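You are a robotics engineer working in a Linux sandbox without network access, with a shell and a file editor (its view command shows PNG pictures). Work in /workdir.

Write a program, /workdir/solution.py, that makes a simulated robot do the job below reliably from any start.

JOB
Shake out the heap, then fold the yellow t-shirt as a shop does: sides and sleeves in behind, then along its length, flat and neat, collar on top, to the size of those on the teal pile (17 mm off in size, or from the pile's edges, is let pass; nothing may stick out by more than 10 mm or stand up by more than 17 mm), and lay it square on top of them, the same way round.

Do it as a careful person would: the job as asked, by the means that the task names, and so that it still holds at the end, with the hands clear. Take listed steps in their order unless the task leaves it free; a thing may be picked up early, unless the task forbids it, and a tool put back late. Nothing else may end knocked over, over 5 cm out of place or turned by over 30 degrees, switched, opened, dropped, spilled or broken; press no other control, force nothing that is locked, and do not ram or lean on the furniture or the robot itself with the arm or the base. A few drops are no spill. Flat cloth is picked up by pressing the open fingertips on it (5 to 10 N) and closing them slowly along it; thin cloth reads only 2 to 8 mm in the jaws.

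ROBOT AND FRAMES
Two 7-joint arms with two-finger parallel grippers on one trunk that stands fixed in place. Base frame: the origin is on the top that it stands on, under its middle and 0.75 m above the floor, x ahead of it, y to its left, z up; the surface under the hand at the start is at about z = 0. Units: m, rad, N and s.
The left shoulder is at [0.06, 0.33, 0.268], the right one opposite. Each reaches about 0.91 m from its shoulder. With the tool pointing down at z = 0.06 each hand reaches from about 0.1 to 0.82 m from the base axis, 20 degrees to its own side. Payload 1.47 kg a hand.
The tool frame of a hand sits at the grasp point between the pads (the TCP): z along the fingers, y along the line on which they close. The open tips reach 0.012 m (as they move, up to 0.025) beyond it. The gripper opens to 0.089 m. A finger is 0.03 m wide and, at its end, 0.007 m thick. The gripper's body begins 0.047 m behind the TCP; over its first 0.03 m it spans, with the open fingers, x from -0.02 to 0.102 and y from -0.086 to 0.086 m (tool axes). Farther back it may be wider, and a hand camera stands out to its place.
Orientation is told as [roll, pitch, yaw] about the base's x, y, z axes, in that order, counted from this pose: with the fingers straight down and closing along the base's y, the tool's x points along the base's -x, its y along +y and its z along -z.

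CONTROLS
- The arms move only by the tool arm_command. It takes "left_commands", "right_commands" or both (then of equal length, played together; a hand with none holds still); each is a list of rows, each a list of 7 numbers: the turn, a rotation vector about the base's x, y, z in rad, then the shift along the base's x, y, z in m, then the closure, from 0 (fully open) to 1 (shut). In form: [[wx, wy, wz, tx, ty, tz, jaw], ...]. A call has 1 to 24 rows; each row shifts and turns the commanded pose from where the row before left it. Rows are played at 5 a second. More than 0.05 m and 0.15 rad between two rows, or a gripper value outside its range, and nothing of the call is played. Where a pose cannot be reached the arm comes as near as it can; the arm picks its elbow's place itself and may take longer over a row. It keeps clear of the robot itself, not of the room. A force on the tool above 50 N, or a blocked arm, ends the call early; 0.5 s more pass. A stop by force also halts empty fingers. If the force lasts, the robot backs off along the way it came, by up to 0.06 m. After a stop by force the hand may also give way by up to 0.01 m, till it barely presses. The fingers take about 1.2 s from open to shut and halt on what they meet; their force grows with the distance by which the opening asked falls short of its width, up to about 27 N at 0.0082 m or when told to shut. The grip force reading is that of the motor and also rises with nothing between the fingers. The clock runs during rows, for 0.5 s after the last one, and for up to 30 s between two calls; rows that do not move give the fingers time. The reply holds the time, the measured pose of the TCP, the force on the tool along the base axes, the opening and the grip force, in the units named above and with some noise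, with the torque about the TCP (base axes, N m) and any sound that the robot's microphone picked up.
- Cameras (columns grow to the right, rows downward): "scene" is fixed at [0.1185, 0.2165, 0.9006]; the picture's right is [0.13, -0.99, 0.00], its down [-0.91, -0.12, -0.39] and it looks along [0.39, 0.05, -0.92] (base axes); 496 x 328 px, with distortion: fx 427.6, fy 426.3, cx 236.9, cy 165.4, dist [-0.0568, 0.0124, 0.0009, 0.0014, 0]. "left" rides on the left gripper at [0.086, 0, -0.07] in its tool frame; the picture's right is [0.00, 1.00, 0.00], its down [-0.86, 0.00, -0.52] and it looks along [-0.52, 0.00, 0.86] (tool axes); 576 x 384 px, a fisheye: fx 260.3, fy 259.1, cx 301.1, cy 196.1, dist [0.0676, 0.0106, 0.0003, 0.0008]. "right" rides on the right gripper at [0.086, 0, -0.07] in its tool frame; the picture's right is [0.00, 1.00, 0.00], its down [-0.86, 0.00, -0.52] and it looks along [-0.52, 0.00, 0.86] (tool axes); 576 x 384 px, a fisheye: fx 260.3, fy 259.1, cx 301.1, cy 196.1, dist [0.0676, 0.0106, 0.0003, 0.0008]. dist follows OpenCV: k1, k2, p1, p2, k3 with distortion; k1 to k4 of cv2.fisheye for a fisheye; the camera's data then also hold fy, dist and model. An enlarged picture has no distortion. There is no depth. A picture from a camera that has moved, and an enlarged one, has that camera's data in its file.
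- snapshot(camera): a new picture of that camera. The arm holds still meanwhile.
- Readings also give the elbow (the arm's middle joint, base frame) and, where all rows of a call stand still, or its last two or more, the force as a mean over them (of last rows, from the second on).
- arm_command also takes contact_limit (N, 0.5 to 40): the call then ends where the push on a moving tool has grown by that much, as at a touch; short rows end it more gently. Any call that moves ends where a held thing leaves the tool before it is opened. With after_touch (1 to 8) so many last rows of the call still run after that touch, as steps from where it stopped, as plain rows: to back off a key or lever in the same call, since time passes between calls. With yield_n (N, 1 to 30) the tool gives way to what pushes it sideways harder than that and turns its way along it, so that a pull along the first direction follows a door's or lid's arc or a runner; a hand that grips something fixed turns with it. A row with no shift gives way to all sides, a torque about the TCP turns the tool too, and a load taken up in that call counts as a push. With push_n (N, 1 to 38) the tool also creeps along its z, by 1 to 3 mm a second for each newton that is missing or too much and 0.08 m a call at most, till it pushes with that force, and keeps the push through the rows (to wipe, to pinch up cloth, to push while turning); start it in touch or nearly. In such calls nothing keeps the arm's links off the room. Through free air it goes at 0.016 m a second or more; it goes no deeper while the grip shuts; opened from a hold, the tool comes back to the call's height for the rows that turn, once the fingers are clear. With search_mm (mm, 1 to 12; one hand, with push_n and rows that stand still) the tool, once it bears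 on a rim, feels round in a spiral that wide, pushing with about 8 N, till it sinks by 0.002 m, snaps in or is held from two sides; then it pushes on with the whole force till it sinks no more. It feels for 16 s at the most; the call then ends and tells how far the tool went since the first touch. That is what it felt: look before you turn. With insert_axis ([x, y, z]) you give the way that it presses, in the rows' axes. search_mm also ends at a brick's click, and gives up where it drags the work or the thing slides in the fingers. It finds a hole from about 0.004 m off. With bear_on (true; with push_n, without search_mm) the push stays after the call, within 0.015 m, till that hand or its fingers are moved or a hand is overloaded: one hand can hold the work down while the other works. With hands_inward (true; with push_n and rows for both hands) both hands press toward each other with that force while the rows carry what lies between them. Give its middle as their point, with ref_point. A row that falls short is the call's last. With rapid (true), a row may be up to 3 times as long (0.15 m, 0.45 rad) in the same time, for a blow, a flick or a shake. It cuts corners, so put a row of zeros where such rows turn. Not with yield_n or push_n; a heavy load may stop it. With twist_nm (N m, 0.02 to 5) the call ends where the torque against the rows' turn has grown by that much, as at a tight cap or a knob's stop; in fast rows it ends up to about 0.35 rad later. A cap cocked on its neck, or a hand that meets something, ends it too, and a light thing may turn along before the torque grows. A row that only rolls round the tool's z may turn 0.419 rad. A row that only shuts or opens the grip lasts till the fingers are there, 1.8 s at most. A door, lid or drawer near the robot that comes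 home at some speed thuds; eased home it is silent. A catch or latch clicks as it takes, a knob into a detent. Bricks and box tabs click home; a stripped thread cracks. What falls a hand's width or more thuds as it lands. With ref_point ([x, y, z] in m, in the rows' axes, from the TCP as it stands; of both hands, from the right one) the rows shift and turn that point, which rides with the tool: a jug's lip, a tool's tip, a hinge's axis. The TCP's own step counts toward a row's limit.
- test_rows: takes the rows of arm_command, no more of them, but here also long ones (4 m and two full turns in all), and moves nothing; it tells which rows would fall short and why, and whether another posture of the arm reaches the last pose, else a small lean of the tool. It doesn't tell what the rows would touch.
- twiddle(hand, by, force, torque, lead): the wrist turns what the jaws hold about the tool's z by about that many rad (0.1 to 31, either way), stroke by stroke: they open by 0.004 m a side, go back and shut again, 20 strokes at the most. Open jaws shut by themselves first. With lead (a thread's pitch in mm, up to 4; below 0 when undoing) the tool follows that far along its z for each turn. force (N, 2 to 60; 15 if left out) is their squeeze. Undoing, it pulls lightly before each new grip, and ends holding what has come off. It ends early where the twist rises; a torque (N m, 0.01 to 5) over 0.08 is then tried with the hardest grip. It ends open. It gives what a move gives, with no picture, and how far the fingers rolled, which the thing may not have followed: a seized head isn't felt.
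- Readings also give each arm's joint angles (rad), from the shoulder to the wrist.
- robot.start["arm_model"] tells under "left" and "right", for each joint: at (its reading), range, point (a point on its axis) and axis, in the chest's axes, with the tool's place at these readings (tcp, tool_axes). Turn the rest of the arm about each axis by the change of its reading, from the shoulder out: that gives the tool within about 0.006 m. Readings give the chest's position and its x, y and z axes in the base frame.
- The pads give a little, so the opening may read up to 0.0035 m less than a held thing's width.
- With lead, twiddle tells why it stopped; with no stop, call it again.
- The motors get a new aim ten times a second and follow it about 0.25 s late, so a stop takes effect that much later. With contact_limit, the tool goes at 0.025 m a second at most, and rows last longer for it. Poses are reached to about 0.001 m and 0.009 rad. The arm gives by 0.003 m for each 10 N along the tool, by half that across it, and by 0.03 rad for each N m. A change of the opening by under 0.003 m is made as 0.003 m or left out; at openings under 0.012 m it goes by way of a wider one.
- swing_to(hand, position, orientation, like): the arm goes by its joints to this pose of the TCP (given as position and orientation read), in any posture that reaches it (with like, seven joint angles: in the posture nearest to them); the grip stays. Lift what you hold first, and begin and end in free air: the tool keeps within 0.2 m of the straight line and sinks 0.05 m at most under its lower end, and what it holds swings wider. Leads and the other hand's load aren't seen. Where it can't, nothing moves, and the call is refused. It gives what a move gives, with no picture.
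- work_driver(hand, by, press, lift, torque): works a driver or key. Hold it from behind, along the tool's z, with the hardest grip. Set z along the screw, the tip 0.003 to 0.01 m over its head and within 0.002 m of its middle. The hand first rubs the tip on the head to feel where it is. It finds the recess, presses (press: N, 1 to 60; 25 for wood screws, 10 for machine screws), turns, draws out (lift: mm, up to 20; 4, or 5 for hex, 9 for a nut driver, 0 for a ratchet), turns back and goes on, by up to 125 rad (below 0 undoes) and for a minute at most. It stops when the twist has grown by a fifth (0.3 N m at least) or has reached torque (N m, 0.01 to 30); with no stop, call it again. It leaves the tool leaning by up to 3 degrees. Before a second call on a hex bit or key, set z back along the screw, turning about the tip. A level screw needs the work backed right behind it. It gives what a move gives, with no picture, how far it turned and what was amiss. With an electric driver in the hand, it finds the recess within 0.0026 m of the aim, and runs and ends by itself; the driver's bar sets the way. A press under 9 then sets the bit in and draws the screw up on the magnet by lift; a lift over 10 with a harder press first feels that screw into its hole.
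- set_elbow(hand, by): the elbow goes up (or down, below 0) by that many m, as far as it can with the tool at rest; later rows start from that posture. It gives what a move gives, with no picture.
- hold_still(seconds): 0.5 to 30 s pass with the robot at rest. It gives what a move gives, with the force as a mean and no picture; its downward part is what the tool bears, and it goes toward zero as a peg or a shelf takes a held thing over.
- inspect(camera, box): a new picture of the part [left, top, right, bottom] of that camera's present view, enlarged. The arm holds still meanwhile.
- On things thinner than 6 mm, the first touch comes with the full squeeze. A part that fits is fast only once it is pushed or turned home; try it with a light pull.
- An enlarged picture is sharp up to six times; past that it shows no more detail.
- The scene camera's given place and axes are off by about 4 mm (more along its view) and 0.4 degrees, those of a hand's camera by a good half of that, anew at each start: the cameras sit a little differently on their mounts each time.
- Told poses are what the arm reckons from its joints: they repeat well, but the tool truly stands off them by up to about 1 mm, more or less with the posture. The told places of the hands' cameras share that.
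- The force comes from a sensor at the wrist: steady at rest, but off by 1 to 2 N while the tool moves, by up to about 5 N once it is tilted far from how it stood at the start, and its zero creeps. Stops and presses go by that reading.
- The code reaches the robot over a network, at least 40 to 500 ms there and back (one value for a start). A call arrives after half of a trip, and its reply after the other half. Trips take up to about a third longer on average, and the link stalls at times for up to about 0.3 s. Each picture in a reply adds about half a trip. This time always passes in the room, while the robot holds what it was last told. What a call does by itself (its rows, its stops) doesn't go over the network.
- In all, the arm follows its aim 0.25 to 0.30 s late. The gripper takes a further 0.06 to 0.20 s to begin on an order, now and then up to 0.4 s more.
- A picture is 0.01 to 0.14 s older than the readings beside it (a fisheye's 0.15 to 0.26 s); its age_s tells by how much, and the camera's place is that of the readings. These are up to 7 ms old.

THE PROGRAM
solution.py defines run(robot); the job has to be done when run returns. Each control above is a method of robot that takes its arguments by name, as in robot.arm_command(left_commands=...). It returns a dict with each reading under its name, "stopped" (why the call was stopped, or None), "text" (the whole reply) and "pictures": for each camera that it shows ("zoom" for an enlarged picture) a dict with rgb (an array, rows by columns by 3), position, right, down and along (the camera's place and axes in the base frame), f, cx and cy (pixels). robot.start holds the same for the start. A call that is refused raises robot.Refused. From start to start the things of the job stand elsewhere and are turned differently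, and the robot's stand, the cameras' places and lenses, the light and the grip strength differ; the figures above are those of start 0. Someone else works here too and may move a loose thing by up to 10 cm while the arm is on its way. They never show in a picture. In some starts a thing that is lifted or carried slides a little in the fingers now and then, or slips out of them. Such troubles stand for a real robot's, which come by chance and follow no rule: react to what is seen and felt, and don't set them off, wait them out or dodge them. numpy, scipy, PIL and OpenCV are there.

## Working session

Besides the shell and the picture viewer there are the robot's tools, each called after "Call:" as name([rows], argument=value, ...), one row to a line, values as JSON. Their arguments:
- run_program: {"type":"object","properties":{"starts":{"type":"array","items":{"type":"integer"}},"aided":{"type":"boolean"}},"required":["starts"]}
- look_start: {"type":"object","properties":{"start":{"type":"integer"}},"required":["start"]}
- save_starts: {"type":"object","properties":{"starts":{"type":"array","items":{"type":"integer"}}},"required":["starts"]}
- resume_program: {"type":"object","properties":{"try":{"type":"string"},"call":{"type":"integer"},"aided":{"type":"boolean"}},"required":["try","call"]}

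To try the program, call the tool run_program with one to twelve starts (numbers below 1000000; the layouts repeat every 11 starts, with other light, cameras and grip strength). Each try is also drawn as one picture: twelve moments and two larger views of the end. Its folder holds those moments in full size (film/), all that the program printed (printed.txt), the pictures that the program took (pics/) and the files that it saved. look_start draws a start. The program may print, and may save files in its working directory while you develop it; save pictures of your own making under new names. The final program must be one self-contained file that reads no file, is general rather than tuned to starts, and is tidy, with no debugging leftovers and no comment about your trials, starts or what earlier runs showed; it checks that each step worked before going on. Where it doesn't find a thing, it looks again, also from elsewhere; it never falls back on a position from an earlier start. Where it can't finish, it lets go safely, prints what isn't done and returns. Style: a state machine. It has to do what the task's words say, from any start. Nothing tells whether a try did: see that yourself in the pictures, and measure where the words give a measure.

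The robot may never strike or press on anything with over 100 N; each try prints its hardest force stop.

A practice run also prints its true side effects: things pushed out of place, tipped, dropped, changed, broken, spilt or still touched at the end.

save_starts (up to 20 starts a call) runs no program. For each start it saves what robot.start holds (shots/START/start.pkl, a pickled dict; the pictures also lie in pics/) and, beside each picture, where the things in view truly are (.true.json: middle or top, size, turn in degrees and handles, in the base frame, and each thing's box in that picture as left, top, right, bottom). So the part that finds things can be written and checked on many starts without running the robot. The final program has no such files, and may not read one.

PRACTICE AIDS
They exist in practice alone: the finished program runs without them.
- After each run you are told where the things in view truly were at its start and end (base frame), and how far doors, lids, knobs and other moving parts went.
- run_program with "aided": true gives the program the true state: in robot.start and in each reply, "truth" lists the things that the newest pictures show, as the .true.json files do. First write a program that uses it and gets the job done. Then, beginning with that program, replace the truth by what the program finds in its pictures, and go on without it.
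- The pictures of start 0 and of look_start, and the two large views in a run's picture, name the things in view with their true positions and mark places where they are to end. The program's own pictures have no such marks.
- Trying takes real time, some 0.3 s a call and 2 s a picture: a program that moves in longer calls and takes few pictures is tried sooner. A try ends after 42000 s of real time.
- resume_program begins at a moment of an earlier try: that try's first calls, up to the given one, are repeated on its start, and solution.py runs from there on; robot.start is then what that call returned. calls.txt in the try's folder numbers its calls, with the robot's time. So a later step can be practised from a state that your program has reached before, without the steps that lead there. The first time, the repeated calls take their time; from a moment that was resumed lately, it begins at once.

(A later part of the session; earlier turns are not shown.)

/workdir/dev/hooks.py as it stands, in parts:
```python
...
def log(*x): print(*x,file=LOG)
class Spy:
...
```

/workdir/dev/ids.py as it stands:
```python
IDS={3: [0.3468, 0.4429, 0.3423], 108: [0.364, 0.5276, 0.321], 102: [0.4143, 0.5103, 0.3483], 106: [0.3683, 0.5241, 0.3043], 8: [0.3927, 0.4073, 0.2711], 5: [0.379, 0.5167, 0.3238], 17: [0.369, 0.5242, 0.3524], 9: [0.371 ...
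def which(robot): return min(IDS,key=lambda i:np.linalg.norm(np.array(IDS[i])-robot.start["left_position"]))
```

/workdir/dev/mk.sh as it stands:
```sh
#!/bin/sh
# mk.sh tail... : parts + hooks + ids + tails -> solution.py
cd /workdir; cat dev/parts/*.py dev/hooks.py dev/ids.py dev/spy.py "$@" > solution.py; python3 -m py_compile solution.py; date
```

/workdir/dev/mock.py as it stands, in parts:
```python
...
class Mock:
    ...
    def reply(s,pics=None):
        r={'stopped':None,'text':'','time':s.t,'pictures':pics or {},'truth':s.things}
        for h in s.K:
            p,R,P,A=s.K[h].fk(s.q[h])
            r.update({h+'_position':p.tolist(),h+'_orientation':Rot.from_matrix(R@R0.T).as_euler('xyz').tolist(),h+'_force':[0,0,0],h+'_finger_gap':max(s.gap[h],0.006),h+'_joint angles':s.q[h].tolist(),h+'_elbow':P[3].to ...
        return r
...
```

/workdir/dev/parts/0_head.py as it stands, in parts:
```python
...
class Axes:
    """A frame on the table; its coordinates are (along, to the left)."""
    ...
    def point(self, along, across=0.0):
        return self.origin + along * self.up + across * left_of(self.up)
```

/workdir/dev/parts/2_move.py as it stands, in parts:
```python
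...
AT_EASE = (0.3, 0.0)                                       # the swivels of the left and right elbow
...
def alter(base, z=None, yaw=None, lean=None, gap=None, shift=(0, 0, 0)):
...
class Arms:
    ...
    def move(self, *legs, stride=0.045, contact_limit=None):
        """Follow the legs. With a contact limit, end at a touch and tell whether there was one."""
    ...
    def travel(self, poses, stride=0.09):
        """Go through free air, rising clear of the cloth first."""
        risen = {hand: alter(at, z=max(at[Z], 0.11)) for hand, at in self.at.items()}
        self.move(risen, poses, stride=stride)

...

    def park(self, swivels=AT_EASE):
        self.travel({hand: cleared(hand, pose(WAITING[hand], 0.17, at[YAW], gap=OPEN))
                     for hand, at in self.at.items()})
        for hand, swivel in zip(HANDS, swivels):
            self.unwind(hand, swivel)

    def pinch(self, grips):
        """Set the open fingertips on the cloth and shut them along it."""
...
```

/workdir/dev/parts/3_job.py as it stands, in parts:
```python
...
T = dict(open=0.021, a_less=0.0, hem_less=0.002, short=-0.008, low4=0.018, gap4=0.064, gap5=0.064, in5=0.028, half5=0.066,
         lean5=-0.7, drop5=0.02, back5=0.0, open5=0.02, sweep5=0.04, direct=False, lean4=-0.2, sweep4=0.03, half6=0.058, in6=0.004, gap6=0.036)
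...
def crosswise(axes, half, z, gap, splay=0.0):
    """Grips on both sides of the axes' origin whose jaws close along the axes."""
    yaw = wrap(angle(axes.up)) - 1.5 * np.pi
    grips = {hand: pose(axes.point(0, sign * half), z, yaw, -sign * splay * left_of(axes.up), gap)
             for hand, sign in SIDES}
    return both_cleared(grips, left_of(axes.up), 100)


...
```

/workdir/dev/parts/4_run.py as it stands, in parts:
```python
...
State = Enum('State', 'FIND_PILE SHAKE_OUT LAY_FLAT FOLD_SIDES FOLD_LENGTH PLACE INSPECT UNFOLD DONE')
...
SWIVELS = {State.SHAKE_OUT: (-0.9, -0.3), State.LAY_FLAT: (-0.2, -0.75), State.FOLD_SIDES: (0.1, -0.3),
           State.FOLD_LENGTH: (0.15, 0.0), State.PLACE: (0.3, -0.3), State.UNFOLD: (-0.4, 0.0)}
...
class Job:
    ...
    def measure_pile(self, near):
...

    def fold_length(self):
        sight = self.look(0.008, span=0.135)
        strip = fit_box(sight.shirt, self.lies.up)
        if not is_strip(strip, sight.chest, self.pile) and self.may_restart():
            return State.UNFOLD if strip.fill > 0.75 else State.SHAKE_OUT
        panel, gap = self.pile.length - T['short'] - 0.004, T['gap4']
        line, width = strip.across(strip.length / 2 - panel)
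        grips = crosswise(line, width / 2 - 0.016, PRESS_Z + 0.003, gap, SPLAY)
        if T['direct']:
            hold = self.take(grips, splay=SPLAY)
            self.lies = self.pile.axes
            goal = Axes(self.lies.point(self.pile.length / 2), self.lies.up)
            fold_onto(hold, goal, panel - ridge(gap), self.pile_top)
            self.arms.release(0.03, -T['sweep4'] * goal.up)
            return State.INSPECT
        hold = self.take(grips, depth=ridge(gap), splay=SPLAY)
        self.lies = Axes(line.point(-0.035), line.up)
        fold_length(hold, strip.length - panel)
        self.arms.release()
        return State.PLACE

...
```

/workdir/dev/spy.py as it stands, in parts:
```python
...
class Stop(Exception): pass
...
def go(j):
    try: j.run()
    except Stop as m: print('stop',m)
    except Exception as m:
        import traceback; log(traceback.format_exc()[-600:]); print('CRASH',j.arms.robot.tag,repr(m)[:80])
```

```bash
cd /workdir; cat dev/parts/1_see.py
```

```text
# ---------------------------------------------------------------- pictures

class View:
    """One picture with its camera; for a hand camera also the fingers that block its sight."""

    def __init__(self, reply, camera):
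        picture = reply['pictures'][camera]
        self.rgb = np.ascontiguousarray(picture['rgb'], np.uint8)
        self.position = np.array(picture['position'], float)
        u, _, vt = np.linalg.svd(np.array([picture['right'], picture['down'], picture['along']]))
        self.axes = u @ vt
        self.focal = np.array([picture['f'], picture.get('fy', picture['f'])])
        self.centre = np.array([picture['cx'], picture['cy']])
        self.dist = np.array(picture.get('dist', np.zeros(5)), float)
        self.fisheye = picture.get('model') == 'fisheye'
        self.hand = None
        if camera in HANDS:
            self.hand = (np.array(reply[camera + '_position']), tool_axes(reply, camera),
                         reply[camera + '_finger_gap'])

    def project(self, points):
        q = (points - self.position) @ self.axes.T
        if self.fisheye:
            r = norm(q[..., :2]) + 1e-12
            theta = np.arctan2(r, q[..., 2])
            scale = theta * np.polyval([*self.dist[3::-1], 1], theta ** 2) / r
        else:
            depth = np.maximum(q[..., 2], 1e-3)
            r2 = np.minimum((norm(q[..., :2]) / depth) ** 2, 2.0)
            scale = np.polyval([self.dist[1], self.dist[0], 1], r2) / depth
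        return q[..., :2] * scale[..., None] * self.focal + self.centre

    def sees(self, points):
        pixels = self.project(points)
        height, width = self.rgb.shape[:2]
        seen = np.all((pixels > 2) & (pixels < [width - 3, height - 3]), axis=-1)
        if self.hand is None:
            return seen
        tcp, axes, gap = self.hand
        eye, ray = (self.position - tcp) @ axes, (points - self.position) @ axes
        drop = np.maximum(-ray[..., 0], 1e-6)
        depth = eye[2] + ray[..., 2] * (eye[0] - 0.018) / drop
        aside = np.abs(eye[1] + ray[..., 1] * (eye[0] + 0.018) / drop)
        between = (aside < gap / 2 - 0.008) & (depth > -0.02)
        in_lens = norm((pixels - self.centre) / self.focal) < 1.1
        return seen & in_lens & ((depth > (0.02 if gap > 0.08 else 0.031)) | between)


class Grid:
    """Square cells on a level plane; rows run along -x and columns along -y."""
    COARSE = 4

    def __init__(self, x0, x1, y0, y1, cell=0.002):
        self.corner, self.cell = np.array([x1, y1]), cell
        rows, columns = (int(span / cell / self.COARSE) + 1 for span in (x1 - x0, y1 - y0))
        self.shape = (rows * self.COARSE, columns * self.COARSE)
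        knots = np.stack(np.mgrid[:rows, :columns], -1) * self.COARSE + (self.COARSE - 1) / 2
        self.knots = self.to_table(knots)

    @classmethod
    def around(cls, centre, half, cell):
        return cls(centre[0] - half, centre[0] + half, centre[1] - half, centre[1] + half, cell)

    def to_table(self, cells):
        return self.corner - np.asarray(cells) * self.cell

    def points(self, mask):
        return self.to_table(np.argwhere(mask))

    def _spread(self, values):
        return cv2.resize(values.astype(np.float32), self.shape[::-1])

    def _plane(self, z):
        return np.dstack([self.knots, np.full(self.knots.shape[:2], z)])

    def sample(self, view, image, z):
        """The image as it would look painted on the plane at height z."""
        return cv2.remap(image, self._spread(view.project(self._plane(z))), None, cv2.INTER_LINEAR)

    def seen(self, view, z):
        return self._spread(view.sees(self._plane(z))) > 0.99


def yellowness(r, g, b):
    """Positive on the yellow cloth and on its brown print."""
    return np.minimum(((r + g) / 2 - b) / ((r + g + b) / 3 + 8) - 0.34, (r - g) / (r + g + 8) + 0.02)


def brownness(r, g, b):
    """The hue, from about 0.3 on the yellow cloth to twice that on its print."""
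    return (r - g) / np.maximum(r - b, 0.25 * r + 4)


def tealness(r, g, b):
    return (np.minimum(g, b) - r) / ((r + g + b) / 3 + 8) - 0.3


def fuse(views, grid, z, colour):
    """The least colour score of the views that see each cell, and where any of them does."""
    score = np.full(grid.shape, np.inf, np.float32)
    for view in views:
        rgb = cv2.GaussianBlur(view.rgb.astype(np.float32), (0, 0), 0.7)
        here = grid.sample(view, colour(*cv2.split(rgb)), z)
        score = np.where(grid.seen(view, z), np.minimum(score, here), score)
    seen = np.isfinite(score)
    return np.where(seen, score, -1), seen


def disc(radius):
    return cv2.getStructuringElement(cv2.MORPH_ELLIPSE, (2 * radius + 1, 2 * radius + 1))


class Patch:
    """The largest region of a mask, with its holes filled and its outline in table coordinates."""
    STEP = 0.002

    def __init__(self, grid, contour, seen):
        self.grid = grid
        self.mask = cv2.drawContours(np.zeros(grid.shape, np.uint8), [contour], 0, 1, cv2.FILLED)
        self.area = self.mask.sum() * grid.cell ** 2
        self.centre = grid.points(self.mask).mean(0)
        grown = cv2.dilate(np.pad(self.mask, 2), disc(2)) > 0
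        self.whole = bool(np.pad(seen, 2)[grown].all())
        line = grid.to_table(contour[:, 0, ::-1])
        if np.sum(line[:, 0] * np.roll(line[:, 1], -1) - line[:, 1] * np.roll(line[:, 0], -1)) < 0:
            line = line[::-1]
        line = sum(np.roll(line, k, 0) for k in range(-1, 2)) / 3
        tangent = np.roll(line, -2, 0) - np.roll(line, 2, 0)
        line += grid.cell / 2 * tangent[:, ::-1] * [1, -1] / (norm(tangent)[:, None] + 1e-9)
        line = np.vstack([line, line[:1]])
        run = np.r_[0, np.cumsum(norm(np.diff(line, axis=0)))]
        steps = np.arange(0, run[-1], self.STEP)
        self.outline = np.c_[np.interp(steps, run, line[:, 0]), np.interp(steps, run, line[:, 1])]

    @classmethod
    def largest(cls, grid, mask, seen, least_area):
        mask = cv2.morphologyEx(mask.astype(np.uint8), cv2.MORPH_OPEN, disc(1))
        mask = cv2.morphologyEx(mask, cv2.MORPH_CLOSE, disc(1))
        contours = cv2.findContours(mask, cv2.RETR_EXTERNAL, cv2.CHAIN_APPROX_NONE)[0]
        contour = max(contours, key=cv2.contourArea, default=None)
        if contour is None or cv2.contourArea(contour) * grid.cell ** 2 < least_area:
            return None
        return cls(grid, contour, seen)

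    def corners(self, reach=0.024, least_turn=0.6):
        """Indices into the outline of its outward corners, counter-clockwise."""
        k = int(reach / self.STEP)
        before = self.outline - np.roll(self.outline, k, 0)
        after = np.roll(self.outline, -k, 0) - self.outline
        turn = np.arctan2(before[:, 0] * after[:, 1] - before[:, 1] * after[:, 0],
                          np.sum(before * after, 1))
        peak = np.max([np.roll(turn, i) for i in range(-k, k + 1)], 0)
        return np.flatnonzero((turn == peak) & (turn > least_turn))

    def between(self, start, end):
        """The outline from one index counter-clockwise to another."""
        return np.roll(self.outline, -start, 0)[:(end - start) % len(self.outline) + 1]


def find_patch(views, grid, z, colour, least_area=0.004):
    score, seen = fuse(views, grid, z, colour)
    return Patch.largest(grid, score > 0, seen, least_area)


def find_print(views, shirt, z):
    """The middle of the round print on the chest, or None if it does not show in full."""
    score, seen = fuse(views, shirt.grid, z, brownness)
    inside = shirt.mask > 0
    plain = np.percentile(score[inside], 40)
    spot = Patch.largest(shirt.grid, inside & (score > plain + 0.11), seen, 0.004)
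    if spot is None:
        return None
    radii = norm(spot.outline - spot.centre)
    return spot.centre if radii.std() < 0.2 * radii.mean() else None


def heights(views, grid, low, high, step=0.003):
    """The height of the surface in each cell: the plane on which the views' textures agree."""
    def blur(image, metres):
        return cv2.GaussianBlur(image, (0, 0), metres / grid.cell)

    textures = []
    for view in views:
        grey = np.log(view.rgb.astype(np.float32) @ np.float32([0.4, 0.5, 0.1]) + 8)
        fine = cv2.GaussianBlur(grey, (0, 0), 0.7) - cv2.GaussianBlur(grey, (0, 0), 3.0)
        textures.append(fine / np.sqrt(cv2.GaussianBlur(fine ** 2, (0, 0), 4.0) + 1e-6))
    levels = np.arange(low, high, step)
    agreement = []
    for z in levels:
        layers = [grid.sample(v, t, z) * grid.seen(v, z) for v, t in zip(views, textures)]
        agreement.append(blur(sum(layers) ** 2 - sum(layer ** 2 for layer in layers), 0.007))
    agreement = np.array(agreement)
    best = np.clip(agreement.argmax(0), 1, len(levels) - 2)
    below, at, above = (np.take_along_axis(agreement, best[None] + k, 0)[0] for k in (-1, 0, 1))
    shift = np.clip(0.5 * (above - below) / np.maximum(2 * at - above - below, 1e-6), -1, 1)
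    return cv2.medianBlur((levels[best] + step * shift).astype(np.float32), 5)


def level(views):
    """Correct the cameras' given height so that the bare table comes out at zero."""
    x, y, _ = np.mean([view.position for view in views], 0)
    grid = Grid(max(x - 0.22, 0.1), min(x + 0.22, WALL - 0.02), y - 0.22, min(y + 0.22, TABLE[3] - 0.04))
    cloth = np.maximum(fuse(views, grid, 0, yellowness)[0], fuse(views, grid, 0, tealness)[0]) > 0
    bare = cv2.dilate(cloth.astype(np.uint8), disc(15)) == 0
    bare &= sum(grid.seen(view, 0) * 1 for view in views) == len(views)
    if bare.sum() > 1500:
        floor = np.median(heights(views, grid, -0.024, 0.025)[bare])
        for view in views:
            view.position[2] -= floor


# ---------------------------------------------------------------- what the outlines show

def crossings(local, values, axis=0):
    """Where an outline is lowest and highest in one coordinate at given values of the other."""
    rows = []
    for value in values:
        near = local[np.abs(local[:, axis] - value) < 0.0025, 1 - axis]
        rows.append((near.min(), near.max()) if len(near) else (np.nan, np.nan))
    return np.array(rows)


@dataclass
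class Box:
    """A folded shirt: axes in its middle that point to the collar, its size and its outline."""
    axes: Axes
    length: float
    width: float
    fill: float
    outline: np.ndarray

    @property
    def size(self):
        return np.array([self.length, self.width])

    def across(self, along):
        """Axes halfway between the side edges at this place along the box, and the width there."""
        right, left = crossings(self.outline, [along])[0]
        return Axes(self.axes.point(along, (right + left) / 2), self.axes.up), left - right

    def shoulders(self, inset, half=0.072):
        """Axes on the line that runs this far inside the shoulders."""
        middle = crossings(self.outline, [self.length / 2 - 0.05]).mean()
        along = np.nanmean(crossings(self.outline, [middle - half, middle + half], axis=1)[:, 1])
        return Axes(self.axes.point(along - inset, middle), self.axes.up)

    def stick_out(self):
        """How far the side edges and the fold reach beyond where most of each lies."""
        shares = np.linspace(-0.4, 0.4, 41)
        sides = crossings(self.outline, shares * self.length) * [-1, 1]
        fold = -crossings(self.outline, shares * self.width, axis=1)[:, 0]
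        return max(np.nanmax(edge) - np.nanmedian(edge) for edge in (*sides.T, fold))


def fit_box(patch, towards):
    """The box along the patch's side edges whose collar end lies about towards a direction."""
    turn = np.radians(cv2.minAreaRect(patch.outline.astype(np.float32))[2])
    axes = Axes(patch.centre, heading(wrap(turn, angle(towards), np.pi / 2)))
    for _ in range(3):
        local = axes.local(patch.outline)
        low, high = local[:, 0].min(), local[:, 0].max()
        along = low + (high - low) * np.linspace(0.12, 0.8, 16)
        slope, offset = np.polyfit(along - (low + high) / 2, crossings(local, along).mean(1), 1)
        axes = Axes(axes.point((low + high) / 2, offset), heading(angle(axes.up) + slope))
    local = axes.local(patch.outline)
    length, width = np.ptp(local, axis=0)
    return Box(axes, length, width, patch.area / (length * width), local)


def fit_pile(patch):
    """The box of a folded shirt; its collar is at the short side with the sloping shoulders."""
    _, size, turn = cv2.minAreaRect(patch.outline.astype(np.float32))
    lengthwise = heading(np.radians(turn + (0 if size[0] > size[1] else 90)))
    along = (patch.grid.points(patch.mask) - patch.centre) @ lengthwise
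    ends = np.sum(along > along.max() - 0.015), np.sum(along < along.min() + 0.015)
    return fit_box(patch, lengthwise if ends[0] < ends[1] else -lengthwise)


def stand_up(views, shirt, base):
    """By how much the highest part of a folded shirt rises above most of it."""
    grid = Grid.around(shirt.centre, 0.15, 0.0015)
    inside = cv2.erode(find_patch(views, grid, base + 0.02, yellowness).mask, disc(10)) > 0
    surface = heights(views, grid, base - 0.01, base + 0.08)[inside]
    return np.percentile(surface, 98) - np.median(surface)


def diameter(outline):
    """The two points of an outline that lie farthest apart."""
    hull = cv2.convexHull(outline.astype(np.float32))[:, 0].astype(float)
    apart = norm(hull[:, None] - hull)
    return hull[list(np.unravel_index(apart.argmax(), apart.shape))]


@dataclass
class Hem:
    """Axes from the middle of the hem into the shirt, and the hem's width."""
    axes: Axes
    width: float


def find_hem(shirt, chest):
    """The straight edge between two corners that is most like a hem, if there is one."""
    best, least = None, 9.0
    corners = shirt.corners()
    for start in corners:
        for end in corners:
            edge = shirt.between(start, end)
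            width = norm(edge[-1] - edge[0])
            if not 0.22 < width < 0.36:
                continue
            axes = Axes((edge[0] + edge[-1]) / 2, left_of(unit(edge[-1] - edge[0])))
            bend = np.abs(axes.local(edge)[:, 0]).max()
            cost = (bend / 0.012) ** 2 + ((width - 0.315) / 0.04) ** 2
            if chest is not None:
                cost += np.sum(((axes.local(chest) - [0.26, 0]) / 0.04) ** 2)
            if cost < least:
                best, least = Hem(axes, width), cost
    return best


def sleeve_ends(outline, hem):
    """The points that reach farthest to either side, away from the hem."""
    along, across = hem.axes.local(outline).T
    bonus = np.minimum(along - 0.2, 0)
    return outline[[np.argmax(bonus + across), np.argmax(bonus - across)]]


@dataclass
class Spread:
    """A shirt that lies open and face up: axes from the middle of its hem, and its outline."""
    axes: Axes
    outline: np.ndarray

    def ends(self, across):
        """The hem and the top edge at these places across the shirt."""
        return crossings(self.outline, across, axis=1)


def fit_spread(shirt, chest):
    """The shirt's axes if its body lies flat from the hem to both shoulders, else None."""
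    hem = find_hem(shirt, chest)
    if hem is None or chest is None:
        return None
    axes, width = Axes(hem.axes.origin, unit(chest - hem.axes.origin)), hem.width
    spread = Spread(axes, axes.local(shirt.outline))
    sides = crossings(spread.outline, np.linspace(0.03, 0.17, 8)) * [-1, 1]
    tops = spread.ends(np.linspace(-0.1, 0.1, 9))[:, 1]
    flat = width > 0.29 and np.all(np.abs(sides - width / 2) < 0.025) and np.all(tops > 1.2 * width)
    return spread if flat else None
```

```bash
cd /workdir; cat dev/mockrun.py; cat dev/mv.py; cat dev/swv.py; cat dev/sv.py; cat dev/ws.py
```

```text
exec(open('dev/fake.py').read())
for n in map(int,sys.argv[1:]):
    rng=np.random.default_rng(n); m=Mock(n,False); W={}; S=g['Spy'].__init__
    def init(s,r): S(s,r); m.spy=s
    g['Spy'].__init__=init; ac=m.arm_command
    def cmd(**k):
        c=len(m.warn); r=ac(**k)
        for _,w in m.warn[c:]:
            for a,v in w.items(): W[m.spy.tag+' '+a]=min(v,W.get(m.spy.tag+' '+a,9))
        return r
    m.arm_command=cmd; g['run'](m); g['Spy'].__init__=S
    print(n,'%.0f sw %.3f'%(m.t,m.swing),*['%s %.3f;'%(k,v) for k,v in W.items() if v<(0.1 if ' j' in k else -0.01 if 'unreach' in k else 0)][:5],flush=True)
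"""mv.py N: verbose mock run"""
exec(open('dev/fake.py').read())
n=int(sys.argv[1]); rng=np.random.default_rng(int(os.environ.get('SEED',n))); m=Mock(n,False); S=g['Spy'].__init__
def init(s,r): S(s,r); m.spy=s
g['Spy'].__init__=init; ac=m.arm_command
def cmd(**k):
    c=len(m.warn); r=ac(**k)
    for _,w in m.warn[c:]:
        w={a:round(v,3) for a,v in w.items() if v<(0.1 if ' j' in a else -0.005 if 'unreach' in a else 0)}
        if w: print(m.spy.tag,m.calls,w,*[np.round(r[h+k_],2) for h in('left','right') for k_ in('_position','_joint angles')])
    return r
m.arm_command=cmd; g['run'](m)
"""record the tool paths between parkings, replay them with the pinv model for several swivels, print margins"""
import sys,io,contextlib; sys.path.insert(0,'dev')
exec(open('dev/fake.py').read()); S0=g['Spy'].__init__
B=np.arange(-1.2,1.21,0.3); H=('left','right')
def fkv(K,q):
    n=len(q); R=np.tile(np.eye(3),(n,1,1)); t=np.zeros((n,3)); P=[];A=[]
    for i in range(7):
        P.append(R@K.pt[i]+t); A.append(R@K.ax[i]); Q=Rot.from_rotvec((q[:,i]-K.q0[i])[:,None]*K.ax[i]).as_matrix()
        t=t+np.einsum('nij,nj->ni',R,K.pt[i]-Q@K.pt[i]); R=R@Q
    return R@K.tcp+t,R@K.R,np.stack(P,1),np.stack(A,1)
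def play(K,q,W):
    out=[]; p0,R0=W[0]; jump=np.zeros(len(q)); marg=np.full(len(q),9.)
    for p1,R1 in W[1:]:
        rv=Rot.from_matrix(R1@R0.T).as_rotvec(); qo=q.copy(); d=max(np.linalg.norm(p1-p0)/0.05,np.linalg.norm(rv)/0.15)
        if d>1e-6:
          for j in list(np.linspace(0,1,int(2+2*d))[1:])+[1]:
            pp,RR,P,A=fkv(K,q); e=np.c_[p0+(p1-p0)*j-pp,0.3*Rot.from_matrix(Rot.from_rotvec(rv*j).as_matrix()@R0@RR.transpose(0,2,1)).as_rotvec()]
            Jt=np.concatenate([np.cross(A,pp[:,None]-P),0.3*A],2); q=q+(Jt@np.linalg.solve(Jt.transpose(0,2,1)@Jt+4e-4*np.eye(6),e[...,None]))[...,0]
        if d>1e-6 or not out: pp,RR,P,A=fkv(K,q); T=pp-0.247*RR[:,:,2]; t=np.linspace(0,1,5)[:,None,None]; S=np.concatenate([P[:,1]+(P[:,3]-P[:,1])*t[2:],P[:,3]+(P[:,4]-P[:,3])*t[1:],[T,T+0.08*RR[:,:,2],T+0.16*RR[:,:,2]]]).transpose(1,0,2)
        m=np.minimum(q-K.lim[:,0],K.lim[:,1]-q); m[:,3]+=0.3; marg=np.minimum(marg,m.min(1)); jump=np.maximum(jump,np.abs(q-qo).max(1)/max(d,1)); out.append(S); p0,R0=p1,R1
    return np.array(out),marg,jump,q
res={}
for n in map(int,sys.argv[1:]):
    segs=[]
    class M(Mock):
        def check(s,note): pass
        def solve(s,h): return s.q[h],0
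        def reply(s,pics=None):
            s.jump=0; r=Mock.reply(s,pics)
            for h in H: r.update({h+'_position':list(s.cmd[h][0]),h+'_orientation':Rot.from_matrix(s.cmd[h][1]@R0.T).as_euler('xyz').tolist()})
            return r
        def row_done(s):
            if segs:
                for h in H: segs[-1][h].append(tuple(s.cmd[h]))
    rng=np.random.default_rng(n); m=M(n,False); m.jump=0
    def init(s,r): S0(s,r); m.spy=s
    g['Spy'].__init__=init
    def unwind(a,h,sw):
        if h=='left': segs.append({'tag':m.spy.tag})
        at=a.at[h]; sg=1 if h=='left' else -1; az=g['azimuth'](h,at[:2]); segs[-1][h]=[tuple(m.cmd[h])]
        segs[-1]['q'+h]=np.array([g['joints_for'](m.start,h,*m.cmd[h],[-sg*az-b,-0.3,b,2.3,0,1.1,sg*(at[3]-az+np.pi)]) for b in B])
    g['Arms'].unwind=unwind
    with contextlib.redirect_stdout(io.StringIO()): g['run'](m)
    for s in segs:
        if s['tag'] not in os.environ.get('ONLY',s['tag']): continue
        o={h:play(m.K[h],s['q'+h].copy(),s[h]) for h in H}; sc={}
        for h in H:
            S,marg,jump,q=o[h]; pole=np.hypot(S[...,0]+0.02,S[...,1]).min((0,2))-0.07; low=S[:,:,:7,2].min((0,2))-0.12
            sc[h]=np.array([marg,jump,np.minimum(pole,low),np.abs(q-np.c_[q[:,0]*0,q[:,1],q[:,2]*0,q[:,3:]])[:,[0,2]].max(1)])
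        D=np.linalg.norm(o['left'][0][::2,:,None,:,None]-o['right'][0][::2,None,:,None,:],axis=-1).min((0,3,4))-0.095
        res.setdefault(s['tag'],[]).append((sc,D))
np.set_printoptions(linewidth=200,precision=2,suppress=True)
for tag,L in res.items():
    D=np.min([d for _,d in L],0); sc={h:np.array([s[h] for s,_ in L]) for h in H}; v={}
    for h in H: a=sc[h]; v[h]=(a[:,0].min(0),a[:,1].max(0),a[:,2].min(0),a[:,3].max(0))
    ok={h:np.minimum.reduce([v[h][0]/0.6,(0.9-v[h][1])/0.4,v[h][2]/0.04,np.full(len(B),1.)]) for h in H}
    S=np.minimum(np.minimum(ok['left'][:,None],ok['right']),D/0.02)-0.03*(v['left'][3][:,None]+v['right'][3]); i,j=np.unravel_index(S.argmax(),S.shape)
    print(tag,'best %.1f %.1f'%(B[i],B[j]),'arms %.3f'%D[i,j],*['%s lim %.2f jump %.2f room %.3f wind %.1f'%(h[0],*[x[k] for x in v[h]]) for h,k in zip(H,(i,j))],'| L',np.round(np.clip(S[:,j],-1,1),1),'R',np.round(np.clip(S[i],-1,1),1))
    if tag in os.environ.get('TAGS',''):
        for h in H: print('  ',h,'lim',v[h][0],'jump',v[h][1],'room',v[h][2],'wind',v[h][3])
        print(np.round(D*1e3).astype(int))
"""sv.py RUN tag [h] [starts]: orthoviews of a stage (h: with height maps)"""
from tp import *
run,tag=sys.argv[1:3]; hm='h' in sys.argv[3:]; only=[a for a in sys.argv[3:] if a.isdigit()]; ims=[]; lab=[]
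for d in runs(run):
    n=d.split('start')[1]
    if only and n not in only: continue
    S=sets(d); seen=set()
    for k,(t,c,V,L) in enumerate(S):
        if t!=tag or (t,) in seen: continue
        seen.add((t,))
        z=0.004; ax=boxof(L); base=0
        if t.startswith('end'): ax=[boxof(s[3]) for s in S[:k] if s[0].startswith('pile') and boxof(s[3])][-1]; z=0.055; g=RGrid(ax,0.165,0.14,0.001); base=0.036
        elif t=='length': g=RGrid(ax,0.25,0.14,0.0012); z=0.012
        elif t=='place': g=RGrid(ax,0.165,0.14,0.001); z=0.02
        elif t=='shake': g=Grid.around(V[1].position,0.2,0.001)
        else: g=Grid(0.18,0.72,-0.57,0.0,0.0015)
        im=paint(V[1:2] if t in('place','end','end2') else V,g,z); T_=truth(L)
        if T_:
            for p,col in zip(T_[0],[(0,0,255),(0,0,255),(255,0,0),(255,0,0),(0,160,0)]): dots(im,g,p,col,4)
        if t in('place','end','end2','length'):
            for s in(-1,1):
                cv2.line(im,px(g,ax.point(-.3,s*.0945)),px(g,ax.point(.3,s*.0945)),(255,255,255),1)
                if t!='length': cv2.line(im,px(g,ax.point(s*.1145,-.3)),px(g,ax.point(s*.1145,.3)),(255,255,255),1)
        ims.append(im); lab.append(n+(' top %.0f'%(T_[1]*1e3-(42 if base else 0)) if T_ else ''))
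        if hm: ims.append(cmap(heights(V,g,base-0.01,base+0.07,0.002),base,base+0.05)); lab.append('')
n=len(ims); cols=min(n,6 if n<=12 else 8); mont(ims,'view/a.png',cols,min(1500//cols,420),lab)
"""ws.py RUN tag..: widths along the boxes"""
import sys,glob,re,numpy as np
for d in sorted(glob.glob(f'runs/{sys.argv[1]}_start*'),key=lambda s:int(s.split('start')[1])):
    o=d.split('start')[1]
    for l in open(d+'/log.txt'):
        m=re.match(r'BOX (\w+).* len (\d+) wid (\d+) fill (\S+) R (\[.*?\]) L (\[.*?\])',l)
        if m and m[1] in sys.argv[2:]: w=np.array(eval(m[6].replace('nan','0')))-eval(m[5].replace('nan','0')); o+=' | %s %s/%s %s'%(m[1][:3],m[2],m[3],' '.join('%d'%v for v in w[[0,1,3,5,7,9]]))
        if l.startswith('OFF') and 'end' in sys.argv: o+=l[3:-5]
    print(o)
```

```bash
cd /workdir; python3 dev/ws.py 020 strip packet end; grep -H MEASURES runs/020_*/log.txt; python3 dev/sv.py 020 end 2>&1 | tail -2
```

```text
100 | str 444/191 167 178 175 178 177 175 | pac 227/208 177 180 188 194 205 190 | end 214/203 182 190 188 196 199 194 [-3, 2] -2.2
101 | str 439/189 143 182 169 168 169 168 | pac 230/197 166 173 179 188 192 184 | end 207/192 175 180 177 181 190 180 [-15, 0] 2.1
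102 | str 444/183 159 158 170 177 176 172 | pac 227/204 173 181 182 190 203 192 | end 217/203 185 189 180 189 197 192 [5, 6] -2.5
103
104 | str 443/175 148 156 160 164 164 164 | pac 217/185 162 169 170 177 183 176 | end 206/174 162 174 165 166 166 171 [5, 4] -1.2
105 | str 432/176 153 160 167 171 172 168 | pac 224/198 169 175 177 187 197 178 | end 230/198 136 192 193 195 195 185 [7, 12] -4.8
106 | str 444/188 158 177 167 170 169 164 | pac 225/201 171 171 179 188 198 183 | end 203/191 178 183 182 184 190 176 [-22, -4] 8.4
107 | str 431/178 145 157 162 167 169 167 | pac 219/190 168 172 175 181 189 183 | end 209/184 171 181 178 180 184 178 [8, -1] 0.7
108 | str 437/189 174 172 173 178 176 175 | pac 229/213 80 183 187 200 208 204 | end 201/214 164 192 190 199 207 196 [-10, 4] 1.2
109 | str 438/195 181 186 174 172 172 168 | pac 218/202 171 175 183 188 198 196 | end 221/198 186 191 189 194 192 185 [2, 6] -1.4
110
111 | str 446/202 124 134 161 173 183 185 | pac 229/214 156 179 189 195 207 202 | end 204/290 190 224 253 288 258 152 [1, -41] -22.6
runs/020_start100/log.txt:MEASURES [14, 11, 0, 5, 8]
runs/020_start100/log.txt:MEASURES [15, 7, 0, 6, 6]
runs/020_start101/log.txt:MEASURES [20, 23, -3, 7, 8]
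runs/020_start101/log.txt:MEASURES [16, 20, 0, 6, 7]
runs/020_start102/log.txt:MEASURES [14, 12, 0, 7, 9]
runs/020_start102/log.txt:MEASURES [10, 12, 0, 6, 9]
runs/020_start104/log.txt:MEASURES [18, 14, 0, 5, 7]
runs/020_start104/log.txt:MEASURES [12, 13, 0, 4, 6]
runs/020_start105/log.txt:MEASURES [11, 24, 0, 2, 11]
runs/020_start105/log.txt:MEASURES [12, 22, 0, 3, 11]
runs/020_start106/log.txt:MEASURES [25, 33, -3, 4, 10]
runs/020_start106/log.txt:MEASURES [22, 29, -3, 5, 12]
runs/020_start107/log.txt:MEASURES [18, 18, 0, 2, 6]
runs/020_start107/log.txt:MEASURES [17, 18, 0, 3, 6]
runs/020_start108/log.txt:MEASURES [26, 22, 0, 13, 14]
runs/020_start108/log.txt:MEASURES [27, 22, 0, 11, 13]
runs/020_start109/log.txt:MEASURES [9, 12, 0, 4, 7]
runs/020_start109/log.txt:MEASURES [8, 11, 0, 4, 7]
runs/020_start111/log.txt:MEASURES [98, 79, -3, 23, 26]
```

View /workdir/view/a.png

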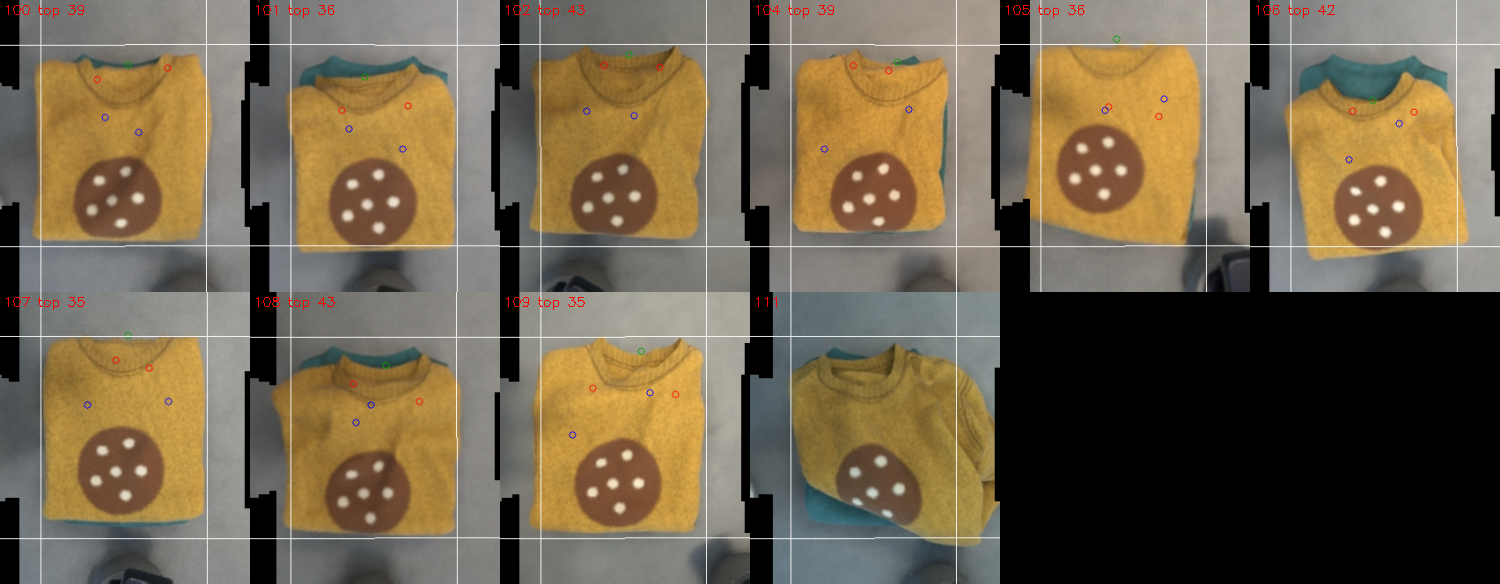

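```bash
cd /workdir; grep -n "sides\|length" runs/020_start110/log.txt | grep " q " | sed -e 's/ f\[[^]]*\] g[0-9.]*//g' | tail -n +8 | head -12 | cut -c1-250; echo; for n in 100 101 104 105 109; do grep -B1 -A3 "STATE length" runs/020_start$n/log.txt | grep " q " | sed -e 's/.* q //' | head -2 | cut -c1-48 | tr '\n' ' '; echo; done
```

```text
98:[1759s t=130.9 #83] sides arm_command 3 l [0.47, 0.201, 0.195] r [0.371, -0.335, 0.34] q [0.2, -0.1, 0.1, 2.25, 0.01, 0.99, -1.08] [0.18, -0.55, 0.0, 2.24, -0.26, 1.51, 1.77]
99:[1761s t=131.9 #84] sides hold_still 0 l [0.47, 0.201, 0.195] r [0.371, -0.334, 0.34] q [0.2, -0.1, 0.1, 2.25, 0.01, 0.99, -1.08] [0.18, -0.55, 0.0, 2.24, -0.26, 1.51, 1.77]
104:[1770s t=134.3 #86] sides arm_command 7 l [0.584, -0.127, 0.134] r [0.228, -0.208, 0.134] q [0.56, 0.98, 0.35, 0.87, -0.3, 1.33, -2.09] [0.79, -0.58, -0.26, 2.8, -0.03, 1.19, 0.38]
107:[1849s t=137.6 #89] sides arm_command 12 l [0.585, -0.128, 0.027] r [0.231, -0.206, 0.03] q [0.55, 1.09, 0.33, 0.98, -0.33, 1.11, -2.06] [0.82, -0.21, -0.3, 2.91, 0.05, 0.72, 0.28]
108:[2004s t=142.4 #90] sides arm_command 17 l [0.474, 0.053, 0.387] r [0.29, -0.271, 0.388] q [0.28, -0.31, 0.28, 2.08, 0.08, 0.88, -1.56] [0.74, -1.01, -0.04, 2.41, -0.42, 1.59, -0.39]
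109:[2050s t=144.0 #91] sides arm_command 1 l [0.48, 0.066, 0.386] r [0.281, -0.284, 0.388] q [0.28, -0.34, 0.26, 2.13, 0.08, 0.82, -1.59] [0.73, -1.06, -0.05, 2.43, -0.43, 1.62, -0.41]
111:[2181s t=148.1 #92] sides arm_command 17 l [0.478, 0.063, 0.034] r [0.289, -0.277, 0.034] q [1.08, 0.47, -0.61, 2.55, -0.5, -0.47, -0.98] [0.86, -0.25, -0.52, 2.92, -0.63, 0.7, -0.14]
112:[2251s t=150.2 #93] sides arm_command 7 l [0.453, 0.078, 0.084] r [0.29, -0.263, 0.091] q [1.27, 0.19, -0.79, 2.69, -0.42, -0.32, -1.11] [0.92, -0.46, -0.47, 2.85, -0.54, 0.98, -0.17]
114:[2261s t=153.4 #94] length arm_command 4 l [0.47, 0.201, 0.195] r [0.46, -0.419, 0.195] q [1.15, 0.85, -1.42, 1.69, -2.29, -1.38, 0.64] [0.95, -0.36, -1.09, 2.3, -0.37, 1.05, -0.97]
115:[2265s t=154.7 #95] length swing_to 7 l [0.47, 0.2, 0.195] r [0.46, -0.419, 0.195] q [1.0, 0.59, -1.03, 1.64, -2.6, -1.22, 0.89] [0.95, -0.36, -1.09, 2.3, -0.37, 1.05, -0.97]
116:[2269s t=155.9 #96] length swing_to 7 l [0.47, 0.2, 0.195] r [0.46, -0.419, 0.195] q [0.77, 0.47, -0.66, 1.62, -2.83, -1.16, 1.09] [0.95, -0.36, -1.09, 2.3, -0.37, 1.05, -0.97]
117:[2273s t=157.2 #97] length swing_to 7 l [0.47, 0.2, 0.195] r [0.46, -0.419, 0.195] q [0.51, 0.42, -0.28, 1.6, -3.02, -1.14, 1.25] [0.95, -0.36, -1.09, 2.3, -0.37, 1.05, -0.97]

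[1.19, 0.18, -0.68, 2.69, -0.34, -0.3, -1.18] [0 [1.76, -0.46, -1.33, 2.21, -0.5, 1.11, -1.39] [1 
[1.3, 0.2, -0.81, 2.69, -0.41, -0.32, -1.11] [0. [2.25, 0.24, -2.0, 2.24, 0.26, 1.02, -1.99] [0.9 
[1.22, 0.18, -0.72, 2.69, -0.37, -0.31, -1.16] [ [2.11, 0.31, -1.88, 2.23, 0.35, 1.04, -2.06] [0. 
[1.23, 0.19, -0.76, 2.68, -0.44, -0.31, -1.1] [0 [1.75, -0.44, -1.33, 2.21, -0.48, 1.1, -1.4] [0. 
[1.26, 0.19, -0.75, 2.69, -0.37, -0.3, -1.14] [0 [2.31, 0.22, -2.05, 2.24, 0.22, 1.0, -1.96] [0.9 
```

```bash
cd /workdir; cp -r dev/parts dev/bak020; python3 - <<'E'
import re
p='dev/parts/2_move.py'; s=open(p).read()
s=s.replace("""    def park(self, swivels=AT_EASE):
        self.travel(""","""    def park(self, swivels=AT_EASE):
        # A wrist that is bent backwards may flip over unless it first bends forwards on the spot.
        bent_back = {hand: alter(at, z=max(at[Z], 0.13), lean=(0, 0)) for hand, at in self.at.items()
                     if self.reply[hand + '_joint angles'][5] < 0.1}
        if bent_back:
            self.move(bent_back)
        self.travel(""")
open(p,'w').write(s)
E
cat > dev/m6.py <<'E'


class J(Dev):
    def may_restart(s): return False
    def before(s,tag):
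        if s.arms.time>330: raise Stop('time')
VAR={0:dict(direct=True,short=-0.003,open=0.028),2:dict(direct=True,short=-0.003,open=0.034),
     4:dict(direct=True,short=-0.003,open=0.028,gap4=0.05),6:dict(direct=True,short=-0.003,open=0.034,gap4=0.05),
     8:dict(direct=True,short=-0.003,open=0.034,lean4=0.2,sweep4=0.0),10:dict(direct=True,short=-0.003,open=0.028,lean4=-0.4),
     1:dict(lean5=-0.7,open5=0.02),3:dict(lean5=-1.0,open5=0.02),5:dict(lean5=-0.7,open5=0.028),7:dict(lean5=-1.0,open5=0.014),
     9:dict(lean5=-0.45,open5=0.02),11:dict(lean5=-0.7,open5=0.014)}
def run(robot):
    i=(which(robot)-100)%12
    T.update(VAR[i])
    log('variant',i,T); go(J(Spy(robot)))
E
sh dev/mk.sh dev/m6.py; cat dev/fake.py | head -60
```

```text
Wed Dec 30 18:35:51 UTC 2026
"""run the tail on the mock with faked perception, to catch typos"""
import sys; sys.path.insert(0,'dev')
from mock import *
from tp import load,pics,runs
g={'__name__':'__main__'}; exec(open('solution.py').read(),g); A=np.array
def poly(ax,P,chest=None):
    ax=Ax(ax.origin+rng.normal(0,0.012,2),hd(g['angle'](ax.up)+rng.normal(0,0.06))); G=g['Grid'](*g['TABLE']); import cv2; m=np.zeros(G.shape,np.uint8); Q=A([ax.point(*p) for p in P]); cv2.fillPoly(m,[np.round((G.corner-Q)/G.cell)[:,::-1].astype(np.int32)],1)
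    return g['Sight']([],g['Patch'].largest(G,m>0,np.ones(G.shape,bool),0.004),None if chest is None else ax.point(chest))
Ax=g['Axes']; hd=g['heading']; rect=lambda l,w:[(-l/2,-w/2),(l/2,-w/2),(l/2,w/2),(-l/2,w/2)]
tee=[(0,-.16),(.27,-.16),(.29,-.245),(.42,-.17),(.43,0),(.42,.17),(.29,.245),(.27,.16),(0,.16)]
def behold(j,v,z):
    t=j.arms.robot.tag; L=j.lies; c=j.clear_of_pile
    return {'shake':lambda:poly(Ax(A([.48,.28]),hd(.5)),[(-.12,0),(0,-.08),(.12,0),(0,.08)]) if L.origin[1]>0 else poly(c(g['SPREAD']),tee,.26),
      'flat':lambda:poly(c(Ax(A([.34,-.29]),hd(0))),[(0,-.16),(.27,-.245),(.3,0),(.27,.245),(0,.16)],.26),'sides':lambda:poly(c(g['SPREAD']),tee,.26),
      'length':lambda:poly(L,rect(.435,.18),.04)}.get(t,lambda:poly(L,rect(.224,.19),-.06))()
def mp(j,near):
    j.arms.park(); j.views_close(near,.06,.04); P=[t for t in j.arms.robot.start['truth'] if t['name'].startswith('folded')][0]
    j.pile=g['fit_box'](poly(Ax(A(P['centre'][:2])+eval(os.environ.get('DP','0')),hd(np.radians(P['yaw']+90))),rect(.226,.186)).shirt,hd(0)); j.pile_top=.041
g['Job'].behold=behold; g['Job'].measure_pile=mp; g['Job'].has_moved=lambda *a:False; g['Job'].search=lambda j,c:A([.48,.28]) if c is g['yellowness'] else A([.2,.08])
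g['find_faults']=lambda *a:[]
_t=g['Hold'].tauten; g['Hold'].tauten=lambda h,most,ease:_t(h,max(.245-h.half,.001) if most>.1 else .002,ease)
import io,contextlib,os
exec(os.environ.get('X',''),g)
```

```bash
cd /workdir; rm -f log.txt; (for n in 100 101 102 103 104 105 106 107 108 109 110 111; do python3 dev/mockrun.py $n 2>&1 | tail -2 | tr '\n' ' ' | cut -c1-260 > /tmp/m$n.txt & done; wait); for n in 100 101 102 103 104 105 106 107 108 109 110 111; do cat /tmp/m$n.txt; echo; done; rm -f log.txt; python3 dev/mockrun.py 110 >/dev/null; grep -A3 "STATE length" log.txt | grep " q " | sed -e 's/.* q //' | cut -c1-48; nproc
```

```text
The shirt lies folded on the pile. 100 156 sw 0.064 

The shirt lies folded on the pile. 101 199 sw 0.064 place arms cam/axis -0.002; 

The shirt lies folded on the pile. 102 160 sw 0.066 

The shirt lies folded on the pile. 103 195 sw 0.073 shake arms fore/wrist -0.002; shake arms fore/axis -0.002; 

The shirt lies folded on the pile. 104 161 sw 0.065 

The shirt lies folded on the pile. 105 199 sw 0.065 

The shirt lies folded on the pile. 106 155 sw 0.067 

The shirt lies folded on the pile. 107 196 sw 0.064 

The shirt lies folded on the pile. 108 155 sw 0.067 

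The shirt lies folded on the pile. 109 195 sw 0.070 

The shirt lies folded on the pile. 110 158 sw 0.065 

The shirt lies folded on the pile. 111 199 sw 0.065 

[0.53, 0.12, -0.0, 2.11, 0.0, 0.9, -1.56] [0.98,
[0.42, -0.09, -0.11, 2.24, -0.01, 0.99, -1.77] [
[0.15, -0.09, 0.15, 2.24, 0.02, 0.99, -1.8] [1.0
2
```

```bash
cd /workdir; python3 - <<'E'
p='dev/m6.py'; s=open(p).read()
s=s.replace("VAR={","""    squeezed=False
    def after(s,tag,nxt):
        if tag=='end' and T['direct'] and not s.squeezed and nxt is State.DONE:
            s.squeezed=True; ax=s.pile.axes; line=Axes(ax.point(0.06),ax.up); s.arms.park(SWIVELS[State.PLACE])
            wide,tight=(crosswise(line,h,s.pile_top+0.004,0.04,0.1) for h in(0.142,0.096))
            s.arms.travel({h:alter(a,shift=(0,0,0.08)) for h,a in wide.items()}); s.sight=None
            s.arms.move(wide,{**tight,'rows':5},{**tight,'rows':2},{**wide,'rows':3})
            return State.INSPECT
        return nxt
VAR={""")
open(p,'w').write(s)
p='dev/parts/4_run.py'; s=open(p).read()
s=s.replace("""    def fold_length(self):
        sight =""","""    def fold_length(self):
        if T['direct']:
            self.measure_pile(self.pile.axes)
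        sight =""")
open(p,'w').write(s)
E
sh dev/mk.sh dev/m6.py; for n in 100 102 104 106 108 110; do python3 dev/mockrun.py $n 2>&1 | tail -2 | tr '\n' ' ' | cut -c1-260; echo; done; rm -f log.txt
```

```text
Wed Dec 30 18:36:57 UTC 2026
The shirt lies folded on the pile. 100 186 sw 0.064 

The shirt lies folded on the pile. 102 186 sw 0.066 

The shirt lies folded on the pile. 104 189 sw 0.065 

The shirt lies folded on the pile. 106 186 sw 0.067 

The shirt lies folded on the pile. 108 183 sw 0.067 

The shirt lies folded on the pile. 110 187 sw 0.065 
```

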